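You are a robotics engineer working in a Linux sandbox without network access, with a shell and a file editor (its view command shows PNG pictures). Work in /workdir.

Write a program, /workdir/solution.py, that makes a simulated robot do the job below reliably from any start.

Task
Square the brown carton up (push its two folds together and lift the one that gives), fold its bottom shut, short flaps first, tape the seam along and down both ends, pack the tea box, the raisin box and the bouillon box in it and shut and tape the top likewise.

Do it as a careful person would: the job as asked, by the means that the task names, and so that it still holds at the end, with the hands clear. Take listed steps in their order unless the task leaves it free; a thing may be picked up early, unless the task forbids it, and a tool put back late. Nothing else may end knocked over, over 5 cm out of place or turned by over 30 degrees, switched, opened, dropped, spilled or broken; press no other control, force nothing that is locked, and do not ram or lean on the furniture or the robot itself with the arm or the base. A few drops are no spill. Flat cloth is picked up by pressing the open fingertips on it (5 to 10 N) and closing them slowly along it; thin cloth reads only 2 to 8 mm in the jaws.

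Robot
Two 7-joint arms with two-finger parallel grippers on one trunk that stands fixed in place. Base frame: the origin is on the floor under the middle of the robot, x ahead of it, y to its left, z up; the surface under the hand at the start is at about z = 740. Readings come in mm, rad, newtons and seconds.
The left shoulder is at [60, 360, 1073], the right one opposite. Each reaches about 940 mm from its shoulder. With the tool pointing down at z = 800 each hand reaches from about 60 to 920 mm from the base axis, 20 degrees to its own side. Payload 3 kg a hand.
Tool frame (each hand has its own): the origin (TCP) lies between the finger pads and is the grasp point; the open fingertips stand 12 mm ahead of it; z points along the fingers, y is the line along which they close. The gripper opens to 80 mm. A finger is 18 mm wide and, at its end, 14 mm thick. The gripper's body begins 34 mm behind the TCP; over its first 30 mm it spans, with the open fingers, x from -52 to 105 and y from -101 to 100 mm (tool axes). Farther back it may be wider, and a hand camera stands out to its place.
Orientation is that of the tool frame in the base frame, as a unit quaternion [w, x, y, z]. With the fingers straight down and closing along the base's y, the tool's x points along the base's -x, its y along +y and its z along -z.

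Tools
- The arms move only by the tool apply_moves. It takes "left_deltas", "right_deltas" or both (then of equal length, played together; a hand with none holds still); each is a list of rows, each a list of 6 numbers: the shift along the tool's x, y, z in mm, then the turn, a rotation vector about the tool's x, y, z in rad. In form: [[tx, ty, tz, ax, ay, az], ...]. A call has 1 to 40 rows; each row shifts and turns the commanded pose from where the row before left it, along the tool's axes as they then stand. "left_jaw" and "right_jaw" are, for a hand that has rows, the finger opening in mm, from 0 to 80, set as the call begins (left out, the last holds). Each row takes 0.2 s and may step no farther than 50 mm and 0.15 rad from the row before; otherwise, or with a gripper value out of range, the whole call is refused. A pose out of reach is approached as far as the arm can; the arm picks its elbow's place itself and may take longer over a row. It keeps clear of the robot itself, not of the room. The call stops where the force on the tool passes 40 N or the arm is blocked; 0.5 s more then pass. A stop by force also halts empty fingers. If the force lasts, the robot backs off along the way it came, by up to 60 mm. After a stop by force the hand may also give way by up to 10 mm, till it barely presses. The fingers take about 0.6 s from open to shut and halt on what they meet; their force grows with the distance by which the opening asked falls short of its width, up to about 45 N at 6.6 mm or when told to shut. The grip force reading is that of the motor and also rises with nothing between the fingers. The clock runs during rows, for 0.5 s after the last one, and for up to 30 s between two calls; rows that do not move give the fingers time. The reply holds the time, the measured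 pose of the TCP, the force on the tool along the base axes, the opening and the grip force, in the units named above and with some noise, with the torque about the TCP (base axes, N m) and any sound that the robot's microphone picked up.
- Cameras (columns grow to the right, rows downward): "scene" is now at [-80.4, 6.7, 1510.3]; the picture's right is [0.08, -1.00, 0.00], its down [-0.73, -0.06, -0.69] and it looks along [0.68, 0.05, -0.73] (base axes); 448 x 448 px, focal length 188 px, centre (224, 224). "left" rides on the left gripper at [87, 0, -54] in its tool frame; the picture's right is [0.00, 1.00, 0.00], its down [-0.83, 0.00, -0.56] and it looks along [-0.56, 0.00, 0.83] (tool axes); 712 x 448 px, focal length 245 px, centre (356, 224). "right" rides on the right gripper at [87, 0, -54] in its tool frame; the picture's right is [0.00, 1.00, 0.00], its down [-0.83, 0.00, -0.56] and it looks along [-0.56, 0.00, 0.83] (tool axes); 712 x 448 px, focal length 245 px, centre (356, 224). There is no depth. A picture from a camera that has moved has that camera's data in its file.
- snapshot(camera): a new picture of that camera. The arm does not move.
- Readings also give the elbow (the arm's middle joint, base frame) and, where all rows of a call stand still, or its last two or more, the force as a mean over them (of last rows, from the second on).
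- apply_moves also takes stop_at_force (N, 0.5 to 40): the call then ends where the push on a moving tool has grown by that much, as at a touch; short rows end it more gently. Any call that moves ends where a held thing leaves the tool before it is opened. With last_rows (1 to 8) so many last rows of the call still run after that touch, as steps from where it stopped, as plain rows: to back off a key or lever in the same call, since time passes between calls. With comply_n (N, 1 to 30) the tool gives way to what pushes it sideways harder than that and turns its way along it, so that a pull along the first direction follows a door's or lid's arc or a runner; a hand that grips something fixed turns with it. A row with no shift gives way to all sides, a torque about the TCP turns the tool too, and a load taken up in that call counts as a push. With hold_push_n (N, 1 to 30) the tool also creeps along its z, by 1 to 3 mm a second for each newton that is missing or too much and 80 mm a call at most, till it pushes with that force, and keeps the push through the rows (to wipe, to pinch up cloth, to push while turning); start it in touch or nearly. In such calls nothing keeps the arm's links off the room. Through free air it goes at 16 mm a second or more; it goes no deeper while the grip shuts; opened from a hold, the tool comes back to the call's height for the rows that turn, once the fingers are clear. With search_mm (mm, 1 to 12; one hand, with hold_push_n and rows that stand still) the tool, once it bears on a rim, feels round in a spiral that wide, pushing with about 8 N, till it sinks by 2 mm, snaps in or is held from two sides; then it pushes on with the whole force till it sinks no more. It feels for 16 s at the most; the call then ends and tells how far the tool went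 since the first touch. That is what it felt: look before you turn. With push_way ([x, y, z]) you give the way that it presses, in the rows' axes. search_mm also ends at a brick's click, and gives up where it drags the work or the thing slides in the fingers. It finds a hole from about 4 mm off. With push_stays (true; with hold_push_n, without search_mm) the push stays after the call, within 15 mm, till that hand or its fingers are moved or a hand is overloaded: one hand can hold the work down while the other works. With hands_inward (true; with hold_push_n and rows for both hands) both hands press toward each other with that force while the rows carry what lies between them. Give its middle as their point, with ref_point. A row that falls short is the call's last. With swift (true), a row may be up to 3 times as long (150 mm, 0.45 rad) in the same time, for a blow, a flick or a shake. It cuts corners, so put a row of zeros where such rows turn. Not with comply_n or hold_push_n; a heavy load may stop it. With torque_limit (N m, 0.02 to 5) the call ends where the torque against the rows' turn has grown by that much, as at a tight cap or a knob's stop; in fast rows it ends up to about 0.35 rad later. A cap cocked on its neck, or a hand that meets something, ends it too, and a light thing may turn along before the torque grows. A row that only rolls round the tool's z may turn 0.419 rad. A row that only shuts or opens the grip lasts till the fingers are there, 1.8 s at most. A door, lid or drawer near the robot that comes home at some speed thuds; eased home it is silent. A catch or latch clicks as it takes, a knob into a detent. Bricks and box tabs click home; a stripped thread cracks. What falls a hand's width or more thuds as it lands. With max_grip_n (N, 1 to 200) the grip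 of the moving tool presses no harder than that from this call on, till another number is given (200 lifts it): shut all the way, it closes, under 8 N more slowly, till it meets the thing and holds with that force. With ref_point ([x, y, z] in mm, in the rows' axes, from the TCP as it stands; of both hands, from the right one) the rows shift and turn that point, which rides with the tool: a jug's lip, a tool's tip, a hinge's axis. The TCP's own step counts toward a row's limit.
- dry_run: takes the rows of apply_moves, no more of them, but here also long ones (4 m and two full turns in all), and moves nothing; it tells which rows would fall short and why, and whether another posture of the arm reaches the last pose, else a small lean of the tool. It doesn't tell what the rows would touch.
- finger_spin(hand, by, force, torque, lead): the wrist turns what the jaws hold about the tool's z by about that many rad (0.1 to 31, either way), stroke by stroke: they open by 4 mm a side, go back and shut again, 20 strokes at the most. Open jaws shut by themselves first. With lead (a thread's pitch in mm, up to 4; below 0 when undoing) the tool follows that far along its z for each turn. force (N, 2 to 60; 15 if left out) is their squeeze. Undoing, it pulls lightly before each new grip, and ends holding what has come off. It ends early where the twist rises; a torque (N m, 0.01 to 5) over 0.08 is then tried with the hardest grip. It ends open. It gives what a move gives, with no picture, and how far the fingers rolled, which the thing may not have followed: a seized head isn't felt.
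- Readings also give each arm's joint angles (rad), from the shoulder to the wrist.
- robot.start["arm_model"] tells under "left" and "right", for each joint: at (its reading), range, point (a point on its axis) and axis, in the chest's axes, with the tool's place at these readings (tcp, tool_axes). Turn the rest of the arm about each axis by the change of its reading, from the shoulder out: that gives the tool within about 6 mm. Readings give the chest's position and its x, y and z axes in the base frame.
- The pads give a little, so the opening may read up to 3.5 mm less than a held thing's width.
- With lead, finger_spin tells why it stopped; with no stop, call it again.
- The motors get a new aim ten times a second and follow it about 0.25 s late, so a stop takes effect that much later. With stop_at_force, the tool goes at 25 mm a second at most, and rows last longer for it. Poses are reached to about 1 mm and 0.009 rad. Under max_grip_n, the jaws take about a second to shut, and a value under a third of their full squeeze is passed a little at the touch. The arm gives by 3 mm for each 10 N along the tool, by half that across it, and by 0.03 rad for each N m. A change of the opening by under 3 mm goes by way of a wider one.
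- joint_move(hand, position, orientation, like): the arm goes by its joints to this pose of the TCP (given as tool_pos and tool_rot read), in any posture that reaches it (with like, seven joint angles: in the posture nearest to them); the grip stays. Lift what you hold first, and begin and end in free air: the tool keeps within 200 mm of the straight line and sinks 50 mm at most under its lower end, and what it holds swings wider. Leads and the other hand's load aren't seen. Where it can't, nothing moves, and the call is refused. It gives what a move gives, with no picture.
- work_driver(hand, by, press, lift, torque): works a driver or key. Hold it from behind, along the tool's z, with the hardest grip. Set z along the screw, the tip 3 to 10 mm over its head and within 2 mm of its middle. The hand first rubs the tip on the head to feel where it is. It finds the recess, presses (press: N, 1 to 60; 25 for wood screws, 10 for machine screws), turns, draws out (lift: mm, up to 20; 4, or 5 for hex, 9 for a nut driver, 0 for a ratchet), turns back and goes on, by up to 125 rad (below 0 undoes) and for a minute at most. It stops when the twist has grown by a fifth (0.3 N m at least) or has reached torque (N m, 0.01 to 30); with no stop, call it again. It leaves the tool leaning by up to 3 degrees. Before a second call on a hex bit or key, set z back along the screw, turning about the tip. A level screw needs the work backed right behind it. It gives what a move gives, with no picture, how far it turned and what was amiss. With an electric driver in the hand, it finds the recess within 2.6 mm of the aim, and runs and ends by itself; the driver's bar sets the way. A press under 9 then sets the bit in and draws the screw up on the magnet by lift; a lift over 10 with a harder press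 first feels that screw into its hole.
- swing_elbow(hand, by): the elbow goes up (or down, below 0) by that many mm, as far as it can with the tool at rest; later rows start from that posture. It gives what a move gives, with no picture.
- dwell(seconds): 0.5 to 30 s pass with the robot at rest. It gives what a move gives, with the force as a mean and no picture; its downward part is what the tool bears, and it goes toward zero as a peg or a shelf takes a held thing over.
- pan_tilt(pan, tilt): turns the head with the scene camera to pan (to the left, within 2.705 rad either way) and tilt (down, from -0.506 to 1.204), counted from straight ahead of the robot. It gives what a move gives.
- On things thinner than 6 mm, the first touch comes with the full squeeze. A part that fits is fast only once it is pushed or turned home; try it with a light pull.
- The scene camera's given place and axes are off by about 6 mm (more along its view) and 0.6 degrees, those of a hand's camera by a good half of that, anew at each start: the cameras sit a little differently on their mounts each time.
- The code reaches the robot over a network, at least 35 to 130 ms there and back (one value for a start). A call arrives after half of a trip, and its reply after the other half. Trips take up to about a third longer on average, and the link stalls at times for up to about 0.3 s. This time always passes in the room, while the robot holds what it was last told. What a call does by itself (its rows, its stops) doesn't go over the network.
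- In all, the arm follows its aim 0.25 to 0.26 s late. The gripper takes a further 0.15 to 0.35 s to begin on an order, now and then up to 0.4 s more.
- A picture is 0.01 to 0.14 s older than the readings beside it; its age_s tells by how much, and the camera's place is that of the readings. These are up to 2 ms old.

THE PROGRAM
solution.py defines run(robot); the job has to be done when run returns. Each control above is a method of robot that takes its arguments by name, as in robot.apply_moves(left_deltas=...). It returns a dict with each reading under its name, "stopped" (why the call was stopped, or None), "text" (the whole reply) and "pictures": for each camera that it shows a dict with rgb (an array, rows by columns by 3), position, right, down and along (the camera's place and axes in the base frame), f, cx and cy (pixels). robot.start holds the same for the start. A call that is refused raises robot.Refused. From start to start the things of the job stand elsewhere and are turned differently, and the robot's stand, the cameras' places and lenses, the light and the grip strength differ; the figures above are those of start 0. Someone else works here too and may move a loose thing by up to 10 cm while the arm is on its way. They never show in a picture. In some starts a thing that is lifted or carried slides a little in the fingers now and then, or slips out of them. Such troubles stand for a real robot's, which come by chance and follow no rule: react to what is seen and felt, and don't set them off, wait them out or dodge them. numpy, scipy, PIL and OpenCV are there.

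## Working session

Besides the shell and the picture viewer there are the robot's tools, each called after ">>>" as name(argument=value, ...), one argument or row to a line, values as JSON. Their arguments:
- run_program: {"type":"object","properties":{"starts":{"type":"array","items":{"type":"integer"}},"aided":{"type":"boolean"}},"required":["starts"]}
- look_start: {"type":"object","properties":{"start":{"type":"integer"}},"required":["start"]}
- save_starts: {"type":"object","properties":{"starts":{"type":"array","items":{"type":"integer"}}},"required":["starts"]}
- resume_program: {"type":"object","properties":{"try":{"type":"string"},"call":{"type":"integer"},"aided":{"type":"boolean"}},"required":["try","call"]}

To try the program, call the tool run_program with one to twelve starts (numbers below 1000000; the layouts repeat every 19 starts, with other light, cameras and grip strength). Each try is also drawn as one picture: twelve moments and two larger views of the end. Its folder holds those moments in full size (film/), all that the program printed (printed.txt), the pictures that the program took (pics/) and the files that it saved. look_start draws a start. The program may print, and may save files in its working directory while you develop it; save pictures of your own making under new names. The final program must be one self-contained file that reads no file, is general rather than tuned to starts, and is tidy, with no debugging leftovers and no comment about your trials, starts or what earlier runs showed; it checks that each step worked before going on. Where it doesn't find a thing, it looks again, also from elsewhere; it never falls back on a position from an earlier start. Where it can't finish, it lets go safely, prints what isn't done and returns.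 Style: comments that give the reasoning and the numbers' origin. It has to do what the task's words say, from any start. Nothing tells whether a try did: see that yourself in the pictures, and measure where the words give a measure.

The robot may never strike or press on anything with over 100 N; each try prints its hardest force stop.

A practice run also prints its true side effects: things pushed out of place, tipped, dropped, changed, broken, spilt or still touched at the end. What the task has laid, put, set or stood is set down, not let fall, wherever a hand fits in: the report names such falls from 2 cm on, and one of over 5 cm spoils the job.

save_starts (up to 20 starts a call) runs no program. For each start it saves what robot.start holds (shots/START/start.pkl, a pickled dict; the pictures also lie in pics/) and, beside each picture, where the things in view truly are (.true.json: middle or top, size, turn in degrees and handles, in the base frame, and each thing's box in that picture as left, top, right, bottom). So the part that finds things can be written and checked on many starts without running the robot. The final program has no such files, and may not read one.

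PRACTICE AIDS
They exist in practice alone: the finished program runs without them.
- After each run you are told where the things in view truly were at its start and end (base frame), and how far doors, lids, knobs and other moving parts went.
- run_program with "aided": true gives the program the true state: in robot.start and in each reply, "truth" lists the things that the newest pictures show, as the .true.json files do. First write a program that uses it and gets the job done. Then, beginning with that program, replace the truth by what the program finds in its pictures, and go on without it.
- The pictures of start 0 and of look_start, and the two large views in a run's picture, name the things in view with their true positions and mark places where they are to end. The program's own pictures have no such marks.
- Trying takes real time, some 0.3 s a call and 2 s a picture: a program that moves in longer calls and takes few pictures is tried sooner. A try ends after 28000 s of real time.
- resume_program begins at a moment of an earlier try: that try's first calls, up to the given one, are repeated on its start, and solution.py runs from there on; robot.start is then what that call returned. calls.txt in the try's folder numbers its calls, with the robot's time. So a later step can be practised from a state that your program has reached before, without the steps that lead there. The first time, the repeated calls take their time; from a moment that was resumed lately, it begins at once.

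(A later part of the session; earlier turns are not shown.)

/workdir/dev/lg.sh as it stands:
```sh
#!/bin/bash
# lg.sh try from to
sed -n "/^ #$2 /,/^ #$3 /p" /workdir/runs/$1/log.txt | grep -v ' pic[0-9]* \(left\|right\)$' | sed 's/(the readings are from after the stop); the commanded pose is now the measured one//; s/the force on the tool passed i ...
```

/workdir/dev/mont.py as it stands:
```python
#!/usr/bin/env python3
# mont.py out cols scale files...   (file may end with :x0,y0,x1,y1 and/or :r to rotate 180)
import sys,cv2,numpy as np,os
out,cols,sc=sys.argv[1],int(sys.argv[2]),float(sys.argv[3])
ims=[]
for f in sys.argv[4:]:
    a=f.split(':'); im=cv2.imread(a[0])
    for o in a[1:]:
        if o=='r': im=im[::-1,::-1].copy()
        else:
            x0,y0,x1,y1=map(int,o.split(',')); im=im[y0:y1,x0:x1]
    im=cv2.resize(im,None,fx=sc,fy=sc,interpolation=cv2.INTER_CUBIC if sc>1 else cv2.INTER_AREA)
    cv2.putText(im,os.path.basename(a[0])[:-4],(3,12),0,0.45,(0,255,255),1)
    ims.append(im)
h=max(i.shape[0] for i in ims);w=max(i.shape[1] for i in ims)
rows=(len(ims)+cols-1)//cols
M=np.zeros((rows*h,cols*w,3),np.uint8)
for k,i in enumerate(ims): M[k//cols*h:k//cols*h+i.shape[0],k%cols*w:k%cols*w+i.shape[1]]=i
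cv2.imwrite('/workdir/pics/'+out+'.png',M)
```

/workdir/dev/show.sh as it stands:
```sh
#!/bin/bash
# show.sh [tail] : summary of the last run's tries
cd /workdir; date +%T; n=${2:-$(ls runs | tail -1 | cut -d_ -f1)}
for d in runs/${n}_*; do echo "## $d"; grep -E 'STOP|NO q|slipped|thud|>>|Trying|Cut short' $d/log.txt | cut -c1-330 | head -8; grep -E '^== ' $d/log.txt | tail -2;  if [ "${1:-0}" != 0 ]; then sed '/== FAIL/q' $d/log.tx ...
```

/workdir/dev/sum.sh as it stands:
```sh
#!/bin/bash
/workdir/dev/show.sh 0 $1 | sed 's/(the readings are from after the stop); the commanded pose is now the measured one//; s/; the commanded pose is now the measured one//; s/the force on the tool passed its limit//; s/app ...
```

```bash
cd /workdir && dev/sum.sh 102
```

```text
04:30:35
## runs/102_start300
 #38 68s lower L(650,313,803)F(1,-2,0)w0 STOP stopped in row 16 (left hand): the held thing left the tool | raisin(680,261,755)y-67 
Something slipped out of the left hand.
  FIND#40 raisin box NO q[0.11, 0.0, 0.11, 0.53, 0.4, 0.53, 0.53, 0.4, 0.53, 0.53, 0.4, 0.53] (650,313,90) err(-29.7 51.8 -23.0)
== 19 tape the top (call 278, 581s) corner 87.5
== END ok 672s
## runs/102_start301
 #117 239s bring_gun L(605,-29,936)F(-1,1,6)w80 R(819,-31,1055)w0 STOP stopped in row 25 (right hand): the held thing left the tool | Fb=88 
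Something slipped out of the right hand.
  FIND#122 tape gun NO q[0.0, 0.0, 0.0, 0.0, 0.0, 0.0, 0.0, 0.0, 0.0, 0.0, 0.0, 0.0, 0.0, 0.0, 0.0, 0.0, 0.0, 0.0, 0.05, 0.0, 0.0, 0.08, 0.0, 0.0, 0.11, 0.0, 0.07, 0.0, 0.08, 0.0, 0.0, 0.0, 0.0, 0.0, 0.0, 0.0, 0.0, 0.0, 0.0, 0.0, 
  FIND#125 tape gun NO q[0.0, 0.0, 0.0, 0.0, 0.0, 0.0, 0.0, 0.0, 0.0, 0.0, 0.0, 0.0, 0.0, 0.0, 0.0, 0.0, 0.0, 0.0, 0.0, 0.0, 0.0, 0.0, 0.0, 0.0, 0.0, 0.0, 0.0, 0.0, 0.0, 0.0, 0.0, 0.0, 0.0, 0.0, 0.0, 0.0, 0.0, 0.0, 0.0, 0.0, 0.0, 
  FIND#127 tape gun NO q[0.0, 0.0, 0.0, 0.0, 0.0, 0.0, 0.0, 0.0, 0.0, 0.0, 0.0, 0.0, 0.0, 0.0, 0.0, 0.0, 0.0, 0.0, 0.0, 0.0, 0.0, 0.0, 0.0, 0.0, 0.0, 0.0, 0.0, 0.03, 0.0, 0.0, 0.0, 0.0, 0.0, 0.0, 0.0, 0.0, 0.0, 0.0, 0.0, 0.0, 0.0,
 #133 308s drag R(925,-132,863)w16 TOUCH | carton(656,45,866)y-180t90 Bb=87 leaflet(1087,-93,873)y-99  >> the right forearm leant on something, up to 11 N
 #134 316s drag L(605,-30,938)F(0,1,5)w80 R(926,-439,858)w16 | carton(656,44,866)y180t90 gun(941,-358,767)y139t176  >> the right forearm leant on something, up to 10 N
  FIND#138 tape gun NO q[0.0, 0.0, 0.0, 0.0, 0.0, 0.0, 0.06, 0.0, 0.0, 0.07, 0.0, 0.0, 0.0, 0.0, 0.0, 0.0, 0.0, 0.0, 0.0, 0.0, 0.0, 0.0, 0.0, 0.0, 0.06, 0.06, 0.0, 0.0, 0.0, 0.0, 0.24, 0.21, 0.0, 0.0, 0.0, 0.0, 0.0, 0.17, 0.0, 0.0
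== 19 tape the top (call 357, 804s) corner 87.4
== END ok 894s
## runs/102_start302
 #27 43s lower L(606,186,832)w26 STOP stopped in row 3 (left hand): the held thing left the tool
Something slipped out of the left hand.
Cut short: the carton rises flat
Trying again to open the carton: the carton fell flat again
 #137 261s bring_gun L(603,-35,936)F(0,1,6)w80 R(692,-471,890)w0 STOP stopped in row 8 (right hand): the held thing left the tool | Bb=88 Fb=88 gun(704,-561,769)y-5 
Something slipped out of the right hand.
 #327 682s roll_tape R(702,-625,829)w0 STOP stopped in row 25 (right hand): the held thing left the tool | gun(755,-626,769)y-1 
 #328 683s roll_tape R(702,-625,829)w0 STOP stopped in row 1 (right hand): the held thing left the tool
== 19 tape the top (call 301, 609s) corner 87.4
== END ok 798s
## runs/102_start303
  FIND#20 tea box NO q[0.53, 0.42, 0.53, 0.53, 0.41, 0.53, 0.53, 0.41, 0.53, 0.53, 0.41, 0.53] (625,322,90) err(-1.2 -0.9 0.0)
  FIND#36 raisin box NO q[0.54, 0.29, 0.54, 0.53, 0.29, 0.53, 0.54, 0.29, 0.54, 0.54, 0.14, 0.54] (834,49,174) err(-0.1 0.2 -0.4)
  FIND#41 raisin box NO q[0.53, 0.32, 0.53, 0.53, 0.31, 0.53, 0.53, 0.32, 0.53, 0.53, 0.31, 0.53] (834,50,173) err(0.3 1.3 -1.1)
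  FIND#46 raisin box NO q[0.54, 0.32, 0.54, 0.54, 0.32, 0.54, 0.54, 0.32, 0.54, 0.54, 0.32, 0.54] (834,51,173) err(0.1 1.7 -0.9)
  FIND#51 raisin box NO q[0.52, 0.3, 0.52, 0.52, 0.13, 0.52, 0.52, 0.3, 0.52, 0.52, 0.14, 0.52] (834,51,173) err(0.1 1.5 -1.2)
  FIND#56 raisin box NO q[0.53, 0.32, 0.53, 0.53, 0.29, 0.53, 0.53, 0.32, 0.53, 0.55, 0.29, 0.55] (834,51,173) err(0.0 1.7 -1.4)
  FIND#61 raisin box NO q[0.53, 0.3, 0.53, 0.53, 0.29, 0.53, 0.53, 0.3, 0.53, 0.53, 0.12, 0.53] (834,50,173) err(-0.0 1.4 -1.2)
Trying again to make room: the raisin box does not stay in its place
== 19 tape the top (call 310, 656s) corner 87.5
== END ok 761s
## runs/102_start304
== 19 tape the top (call 272, 581s) corner 87.5
== END ok 676s
## runs/102_start305
 #125 252s bring_gun L(629,-29,935)F(0,2,6)w80 R(724,-258,980)w0 STOP stopped in row 17 (right hand): the held thing left the tool | Fb=88 gun(748,-328,786)y-31t90 
Something slipped out of the right hand.
  FIND#130 tape gun NO q[0.0, 0.0, 0.0, 0.0, 0.0, 0.0, 0.0, 0.0, 0.0, 0.0, 0.0, 0.0, 0.0, 0.0, 0.0, 0.0, 0.0, 0.0, 0.0, 0.0, 0.03, 0.0, 0.0, 0.0, 0.04, 0.0, 0.0, 0.0, 0.0, 0.0, 0.0, 0.0, 0.0, 0.0, 0.0, 0.0, 0.0, 0.0, 0.0, 0.0, 0.0
Trying again to tape the bottom: the tape gun would not come into the hand
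Trying again to tape the bottom: the tape gun would not come into the hand
== 19 tape the top (call 541, 1074s) corner 88.0
== END ok 1168s
## runs/102_start306
== 19 tape the top (call 261, 546s) corner 87.5
== END ok 638s
## runs/102_start307
== 19 tape the top (call 277, 582s) corner 87.6
== END ok 682s
## runs/102_start308
== 19 tape the top (call 269, 576s) corner 87.4
== END ok 674s
## runs/102_start309
 #38 61s lower L(727,288,824)w21 STOP stopped in row 10 (left hand): the held thing left the tool | bouillon(758,186,756)y145 
Something slipped out of the left hand.
  FIND#40 bouillon box NO q[0.11, 0.12, 0.11, 0.0, 0.14, 0.0, 0.19, 0.2, 0.19, 0.2, 0.22, 0.2] (727,287,90) err(-30.5 100.9 -55.0)
 #49 80s park L(760,185,825)w10 STOP stopped in row 3 (left hand): the held thing left the tool | bouillon(758,184,756)y146 
Something slipped out of the left hand.
== 19 tape the top (call 303, 642s) corner 87.4
== END ok 737s
## runs/102_start310
Cut short: the carton rises flat
Trying again to open the carton: the carton fell flat again
== 19 tape the top (call 287, 594s) corner 87.5
== END ok 696s
## runs/102_start311
== 19 tape the top (call 277, 585s) corner 87.4
== END ok 683s
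```

```bash
cd /workdir && R=runs/102_start303; python3 dev/mont.py m 2 0.9 $R/f020_tea.jpg $R/f036_raisin.jpg; dev/lg.sh 102_start305 125 185 170 | sed 's/q\[.*\]//' | sed 's/ L([^ ]*//'
```

```text
 #125 252s bring_gun R(724,-258,980)w0 STOP stopped in row 17 (right hand): the held thing left the tool; the commanded pose is now the measured
 #126 254s bring_gun R(724,-261,979)w0 | carton(687,43,866)y179t90 Fb=88 
Something slipped out of the right hand.
 #127 258s see_carton R(607,-172,1106)w0 | carton(687,44,866)y179t90 Fb=88 
  FIND#128 carton ok  (682,-33,-2,87,90,90,91,88) err(-1.3 0.7 -1.3)
 #129 262s hover R(833,-656,928)w80 | carton(687,43,866)y179t90 
 #130 262s hover pic33 right | carton(687,44,866)y179t90 
  FIND#130 tape gun NO q[0.0, 0.0, 0.0, 0.0, 0.0, 0.0, 0.0, 0.0, 0.0, 0.0, 0.0, 0.0, 0.0, 0.0, 0.0, 0.0, 0.0, 0.0, 0.0, 0.0, 0.03, 0.0, 0.0, 0.0, 0.04, 0.0, 0.0, 0.0, 0.0
 #131 270s seek R(833,-656,1040)w80
 #132 272s seek R(589,-431,1039)w80
  FIND#133 tape gun ok q[0.0, 0.0, 0.0, 0.0, 0.0, 0.0, 0.0, 0.0, 0.0, 0.0, 0.0, 0.0, 0.0, 0.0, 0.0, 0.0, 0.0, 0.0, 0.0, 0.0, 0.0, 0.0, 0.0, 0.0, 0.0, 0.0, 0.0, 0.0, 0.0, 
 #134 279s hover R(656,-333,1000)w80 | Fb=89 
  FIND#135 tape gun ok  (746,-330,-31,7)90 err(-2.2 -2.0 -0.4)
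 #136 283s take R(722,-308,810)w59
 #137 285s take R(721,-307,770)w59 TOUCH | gun(749,-328,786)y-31t90 Bb=87 Fb=86 
 #138 287s take R(721,-308,770)w76 | gun(749,-329,786)y-31t90 
 #139 288s take R(722,-308,877)w76
 #140 290s hover R(657,-334,999)w80
  FIND#141 tape gun ok  (746,-330,-31,7)90 err(-3.1 -1.2 -0.5)
 #142 294s take R(722,-307,809)w60
 #143 296s take R(721,-307,770)w60 TOUCH | Bb=85 Fb=85 
 #144 298s take R(721,-307,770)w76
 #145 299s take R(722,-308,874)w76 | carton(687,43,866)y179t90 
 #146 301s hover R(656,-334,1000)w80
  FIND#147 tape gun ok  (746,-330,-32,7)90 err(-2.9 -1.4 -0.5)
 #148 304s take R(722,-308,810)w60
 #149 307s take R(722,-307,770)w60 TOUCH
 #150 308s take R(721,-308,770)w76
 #151 309s take R(723,-307,875)w76
 #152 311s hover R(657,-333,1000)w80 | carton(688,43,866)y179t90 
  FIND#153 tape gun ok  (746,-330,-32,7)90 err(-2.7 -1.4 -0.5)
 #154 314s take R(721,-307,809)w60
 #155 317s take R(722,-308,770)w60 TOUCH | Bb=81 Fb=81 
 #156 318s take R(722,-308,770)w76
 #157 319s take R(722,-306,873)w76
 #158 321s hover R(656,-332,1001)w80
  FIND#159 tape gun ok  (747,-331,-32,7)90 err(-2.4 -1.9 -0.6)
 #160 325s take R(722,-308,810)w60
 #161 327s take R(722,-308,770)w60 TOUCH
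 #162 329s take R(722,-309,770)F(-1,2,0)w76 | gun(750,-329,786)y-31t90 
 #163 330s take R(722,-308,875)w76 | Bb=80 
 #164 332s hover R(658,-334,1000)w80 | carton(688,44,866)y179t90 
  FIND#165 tape gun ok  (747,-331,-32,7)90 err(-3.0 -2.1 -0.6)
 #166 335s take R(723,-307,810)w60
 #167 338s take R(723,-308,770)w60 TOUCH | Fb=78 
 #168 339s take R(722,-309,771)w76
 #169 340s take R(724,-308,874)w76
 #170 342s hover R(658,-334,1000)w80
  FIND#171 tape gun ok  (747,-331,-32,7)90 err(-3.1 -2.4 -0.6)
 #172 345s take R(723,-310,809)w60
 #173 348s take R(722,-309,770)w60 TOUCH | gun(750,-330,786)y-31t90 
 #174 349s take R(722,-309,770)F(0,2,2)w76
 #175 350s take R(723,-309,874)w76
 #176 352s hover R(656,-334,1000)w80 | Bb=76 
  FIND#177 tape gun ok  (747,-332,-32,7)90 err(-2.8 -2.1 -0.7)
 #178 356s take R(723,-309,810)w60
 #179 358s take R(722,-309,770)w60 TOUCH | Fb=76 
 #180 360s take R(722,-309,770)w76
 #181 361s take R(723,-309,874)w76
 #182 363s hover R(656,-335,1001)w80
  FIND#183 tape gun ok  (747,-332,-32,7)90 err(-3.0 -2.1 -0.8)
 #184 366s take R(723,-309,810)w60
 #185 369s take R(724,-309,771)w60 TOUCH
```

View /workdir/pics/m.png

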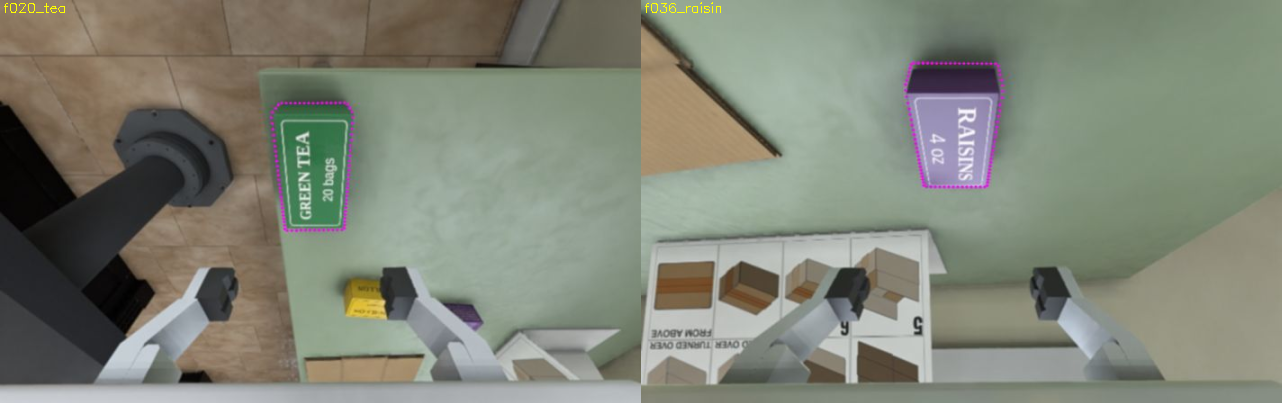

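```bash
cd /workdir && cat src/p2_vision.py
```

```text
# ---------------------------------------------------------------- seeing

# Colours are judged by log(R/G) and log(B/G), which shade does not change. The table is the
# reference for a camera's cast; white lies at WHITE from it. Glare only moves a colour toward
# white, so each material keeps its direction from there: (hue from, hue to, least saturation).
WHITE = vec(0.07, 0.16)
HUES = {"table": (227, 266, 0.07), "card": (288, 334, 0.12), "red": (336, 375, 0.33),
        "tea": (185, 225, 0.11), "raisin": (25, 85, 0.07), "bouillon": (267, 289, 0.2), "steel": (0, 0, 0),
        # In the carton the light is browner, and the floor differs from the bouillon box only in saturation.
        "tea inside": (185, 245, 0.11), "raisin inside": (25, 85, 0.07), "bouillon inside": (267, 295, 0.68)}


class View:
    """One picture, with its camera's geometry and its pixels sorted by material."""

    def __init__(self, picture, cast, mount):
        self.mount, self.floor = mount, False
        self.eye = vec(*picture["position"])
        self.axes = np.column_stack([picture["right"], picture["down"], picture["along"]])
        self.focal, self.centre = picture["f"], vec(picture["cx"], picture["cy"]) - 0.5
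        self.rgb = cv2.GaussianBlur(np.asarray(picture["rgb"], np.float32), (0, 0), 0.8)
        self.shape = self.rgb.shape[:2]
        logs = np.log(self.rgb + 4)
        chroma = logs[..., [0, 2]] - logs[..., [1]]
        self.cast = self.table_colour(chroma, cast)
        self.tint = (chroma - self.cast - WHITE).astype(np.float32)
        self.saturation = np.hypot(self.tint[..., 0], self.tint[..., 1])
        self.hue = np.degrees(np.arctan2(self.tint[..., 1], self.tint[..., 0]))

    def table_colour(self, chroma, guess):
        """The commonest colour near the guess, among unclipped pixels where the table should be."""
        x, y = self.ground(TABLE)
        bright = self.rgb.max(axis=2)
        sample = chroma[(x > 590) & (x < 950) & (y > -750) & (y < 330) & (bright > 40) & (bright < 240)][::7]
        if guess is None:
            # Whatever the cast, the table is the greenest of the large surfaces.
            guess = np.median(sample[sample[:, 0] < np.percentile(sample[:, 0], 35)], axis=0)
        for radius in (0.17, 0.1, 0.06, 0.04, 0.04):
            near = sample[np.linalg.norm(sample - guess, axis=1) < radius]
            if len(near) > 150:
                guess = np.median(near, axis=0)
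        return guess

    def camera(self):
        """Place and axes of the camera, corrected by how it sits on its mount."""
        return self.eye + self.axes @ self.mount[:3], self.axes @ cv2.Rodrigues(np.radians(self.mount[3:]))[0]

    def project(self, points):
        eye, R = self.camera()
        seen = (points - eye) @ R
        return self.centre + self.focal * seen[..., :2] / np.maximum(seen[..., 2:], 1.0)

    def ground(self, height):
        """x and y at which each pixel's ray comes down to that height."""
        eye, R = self.camera()
        rows, columns = np.indices(self.shape, dtype=np.float32)
        u, v = (columns - self.centre[0]) / self.focal, (rows - self.centre[1]) / self.focal
        ray = [R[i, 0] * u + R[i, 1] * v + R[i, 2] for i in range(3)]
        reach = (height - eye[2]) / np.minimum(ray[2], -1e-3)
        return eye[0] + reach * ray[0], eye[1] + reach * ray[1]

    def mask(self, colour):
        low, high, saturation = HUES[colour]
        return ((self.hue - low) % 360 < high - low) & (self.saturation > saturation)

    def evidence(self, *colours):
        """1 on these colours, 0 on others, and in between on what is grey: print, glare or the robot."""
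        image = np.where(self.saturation < 0.07, 0.3, 0)
        for colour in colours:
            image = np.where(self.mask(colour), np.where(self.floor & (colour == "card"), np.nan, 1), image)
        return image.astype(np.float32)

    def leave_out_floor(self, table):
        """The floor is as brown as the carton, so brown seen past the table's edge tells nothing."""
        x, y = self.ground(TABLE)
        self.floor = (x < table.front + 3) | (y > table.left - 3)

    def read(self, image, pixels, outside=0.0):
        flat = np.asarray(pixels, np.float32).reshape(-1, pixels.shape[-2], 2)
        values = cv2.remap(image, flat, None, cv2.INTER_LINEAR, borderValue=(outside,) * 3)
        return values.reshape(pixels.shape[:-1] + image.shape[2:])

    def holds(self, pixels, border=3):
        return np.all((pixels > border) & (pixels < vec(*self.shape[::-1]) - border - 1), axis=-1)


def outline(view, thing, spacing=5.0):
    """Points on a thing's outline in a view: their two corners, the share of the second, the normal, the pixel."""
    parts = thing.parts(thing.state)
    pixels = view.project(np.vstack(parts))
    hulls, first = [], 0
    for part in parts:
        hull = cv2.convexHull(pixels[first:first + len(part)].astype(np.float32), returnPoints=False)
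        hulls.append(first + hull[:, 0])
        first += len(part)
    start, end = np.concatenate(hulls), np.concatenate([np.roll(hull, -1) for hull in hulls])
    edges = pixels[end] - pixels[start]
    lengths = np.maximum(np.linalg.norm(edges, axis=1), 1e-6)
    normals = edges[:, ::-1] * (1, -1) / lengths[:, None]
    counts = np.minimum(np.round(lengths / spacing), 60).astype(int)
    # Steel has no colour of its own, so it only hides what is behind it.
    counts *= np.repeat(np.resize(thing.colours, len(parts)) != "steel", [len(hull) for hull in hulls])
    edge = np.repeat(np.arange(len(counts)), counts)
    share = np.concatenate([(np.arange(n) + 0.5) / max(n, 1) for n in counts])[:, None]
    corners = np.vstack(parts)
    at = view.project(corners[start[edge]] * (1 - share) + corners[end[edge]] * share)
    keep = view.holds(at)
    bounds = np.cumsum([0] + [len(hull) for hull in hulls[:-1]])
    for beyond in (1.0, 4.0):
        depth = (at + beyond * normals[edge]) @ normals.T - np.sum(pixels[start] * normals, axis=1)
        keep &= np.maximum.reduceat(depth, bounds, axis=1).min(axis=1) > 0 if len(at) else keep
    return start[edge][keep], end[edge][keep], share[keep], normals[edge][keep], at[keep]


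def find_edges(view, evidence, at, normals, reach):
    """How far along each normal the colour ends, in pixels, and whether it clearly does."""
    steps = np.arange(-reach - 4, reach + 4.5, 1.0)
    profile = view.read(evidence, at[:, None] + steps[:, None] * normals[:, None], np.nan)
    drop = np.nan_to_num(sum(profile[:, 4 - k:len(steps) - 4 - k] - profile[:, 4 + k:len(steps) - 4 + k]
                             for k in range(1, 5)) / 4)
    best = np.argmax(drop * (1 - 0.3 * (steps[4:-4] / reach) ** 2), axis=1)
    found = drop[np.arange(len(at)), best] > 0.4
    # Colour bleeds a little across an edge; the edge itself is where the picture changes fastest.
    fine = steps[4:-4][best][:, None] + np.arange(-2.25, 2.3, 0.5)
    change = np.sum(np.diff(view.read(view.rgb, at[:, None] + fine[..., None] * normals[:, None]), axis=1) ** 2, axis=2)
    weight = change ** 2 + 1e-6
    return np.sum(weight * (fine[:, 1:] - 0.25), axis=1) / weight.sum(axis=1), found


def fit(things, views, reaches=(14, 10, 6, 4, 3, 3), mounts=()):
    """Moves the things, and the given camera mounts, till the outlines lie on the pictures' edges.

    Returns the share of outline points that then lie on an edge.
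    """
    unknowns = [thing.state for thing in things] + list(mounts)
    # A hand's camera sits about 3.5 mm and 0.35 degrees off its stated place.
    doubt = np.concatenate([thing.doubt for thing in things] + [vec(3, 3, 3, 0.3, 0.3, 0.3)] * len(mounts))
    prior = np.concatenate(unknowns)
    slots = [(array, i) for array in unknowns for i in range(len(array))]
    evidence = {(thing, view): view.evidence(*thing.colours) for thing in things for view in views}
    matches = []

    def misses():
        corners = {thing: np.vstack(thing.parts(thing.state)) for thing in things}
        return np.concatenate([
            np.sum((view.project(corners[thing][a] * (1 - share) + corners[thing][b] * share) - edge) * normals, axis=1)
            for thing, view, a, b, share, normals, edge in matches])

    for reach in reaches:
        matches, total = [], 0
        for thing, view in evidence:
            a, b, share, normals, at = outline(view, thing)
            if len(at):
                offset, ok = find_edges(view, evidence[thing, view], at, normals, reach)
                edge = at + offset[:, None] * normals
                matches.append((thing, view, a[ok], b[ok], share[ok], normals[ok], edge[ok]))
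                total += np.sum(np.isfinite(view.read(evidence[thing, view], at + 4 * normals)))
        if sum(len(match[2]) for match in matches) < 8:
            return 0.0
        miss, slopes = misses(), []
        for array, i in slots:
            array[i] += 0.01
            slopes.append((misses() - miss) / 0.01)
            array[i] -= 0.01
        slopes, step = np.array(slopes).T, np.zeros(len(slots))
        for tolerance in (reach, reach / 2, reach / 3, reach / 3):
            # Neighbouring points err alike, so each counts as a measurement good to about 2 pixels.
            weighted = slopes.T * (0.25 / (1 + ((miss + slopes @ step) / tolerance) ** 2) ** 2)
            step = np.linalg.solve(weighted @ slopes + np.diag(doubt ** -2.0),
                                   (prior - np.concatenate(unknowns)) / doubt ** 2 - weighted @ miss)
        for (array, i), change in zip(slots, step):
            array[i] += change
    return float(np.sum(np.abs(misses()) < 2.0) / max(total, len(miss)))


def search(thing, views, radius):
    """Places and headings, around the thing's present ones, at which most of it has its colours: the best first."""
    chance = np.random.default_rng(0)
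    parts = thing.parts(thing.state)
    body = thing.frame().local([chance.dirichlet(np.full(len(part), 1.2 / len(part)), 180 // len(parts)) @ part
                                for part in parts])
    main = np.resize(thing.colours, len(parts)) == thing.colours[0]
    # Parts of other colours than the first may shine or hide each other, but they never look like the table.
    layers = [(view, np.vstack(body[which]), cv2.GaussianBlur(np.nan_to_num(image, nan=0.5), (0, 0), 3))
              for view in views
              for which, image in ((main, view.evidence(thing.colours[0])), (~main, 1 - view.evidence("table")))
              if which.any()]
    steps = np.linspace(-radius, radius, 21)
    shifts = np.array([(x, y, 0) for x in steps for y in steps]) + thing.frame().origin
    found = []
    for yaws in thing.state[2] + np.array(thing.sectors):
        scores = np.array([sum(view.read(image, view.project(shifts[:, None] + points @ R.T), 0.3).mean(axis=1)
                               for view, points, image in layers) for R in (turn(Z, yaw) for yaw in yaws)])
        k, i = np.unravel_index(np.argmax(scores), scores.shape)
        found.append((-scores[k, i], shifts[i, 0], shifts[i, 1], yaws[k]))
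    return [place for _, *place in sorted(found)]


def patch(views, colour, height, size, table):
    """Where on the table the views show most of a colour within a square of that size."""
    cell = 5.0
    x, y = np.meshgrid(np.arange(table.front, table.front + 480, cell), np.arange(table.left - 1320, table.left, cell))
    grid = np.dstack([x, y, np.full(x.shape, height)])
    votes, looks = np.zeros(x.shape, np.float32), np.zeros(x.shape, np.float32)
    for view in views:
        pixels = view.project(grid)
        votes += view.read(view.mask(colour) * np.minimum(view.saturation / 0.3, 1), pixels)
        looks += view.holds(pixels)
    cells = int(size / cell) | 1
    density = cv2.GaussianBlur(votes / np.maximum(looks, 1), (0, 0), cells / 3, borderType=cv2.BORDER_CONSTANT)
    best = np.unravel_index(np.argmax(density), density.shape)
    return x[best], y[best]


def match(thing, views, radius, table):
    """Fits the thing after a search within that radius of its place, or all over the table for None."""
    if radius is None:
        height, size, radius = thing.blot
        thing.state[:2] = patch(views, thing.colours[0], height, size, table)
    fits, rest = [], thing.state[3:]
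    for place in search(thing, views, radius) if radius else [thing.state[:3]]:
        thing.state = vec(*place, *rest)
        quality = fit([thing], views)
        # A small piece at a picture's border would fit in many ways.
        shown = min(max(view.holds(view.project(part)).mean() for view in views)
                    for part in thing.parts(thing.state)[:2])
        fits.append((quality * min(1, shown / 0.3), thing.state))
    quality, thing.state = max(fits, key=lambda one: one[0])
    return quality


def darkness(views, frame, x):
    """How much darker than the card beside it the flat carton's flaps are along a line at that x."""
    rows = [end * y for end in (-1, 1) for y in range(60, 121, 5)]
    grid = frame.points([[(x + across, y, TABLE + 2 * BOARD) for across in range(-12, 13)] for y in rows])
    lines = [view.read(view.rgb, view.project(grid)).mean(axis=2) + 1
             for view in views if view.holds(view.project(grid)).all()]
    return sum(1 - np.median(line.min(axis=1) / np.median(line, axis=1)) for line in lines)


class Table:
    """The table's front edge (x) and left edge (y), found where its colour ends."""

    def __init__(self, views):
        x, y = np.meshgrid(np.arange(420, 760, 2.0), np.arange(-400, 700, 2.0), indexing="ij")
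        grid = np.dstack([x, y, np.full(x.shape, TABLE)])
        votes = sum(view.read(view.mask("table").astype(np.float32), view.project(grid)) for view in views)
        green = votes / np.maximum(sum(view.holds(view.project(grid)) for view in views), 1)
        rows = green[:, y[0] < 300].mean(axis=1)
        self.front = float(x[np.argmax(rows[8:] - rows[:-8]) + 4, 0])
        columns = green[(x[:, 0] > self.front + 10) & (x[:, 0] < self.front + 70)].mean(axis=0)
        self.left = float(y[0, np.argmax(np.cumsum((columns - 0.5) * (y[0] > 150)))])
```

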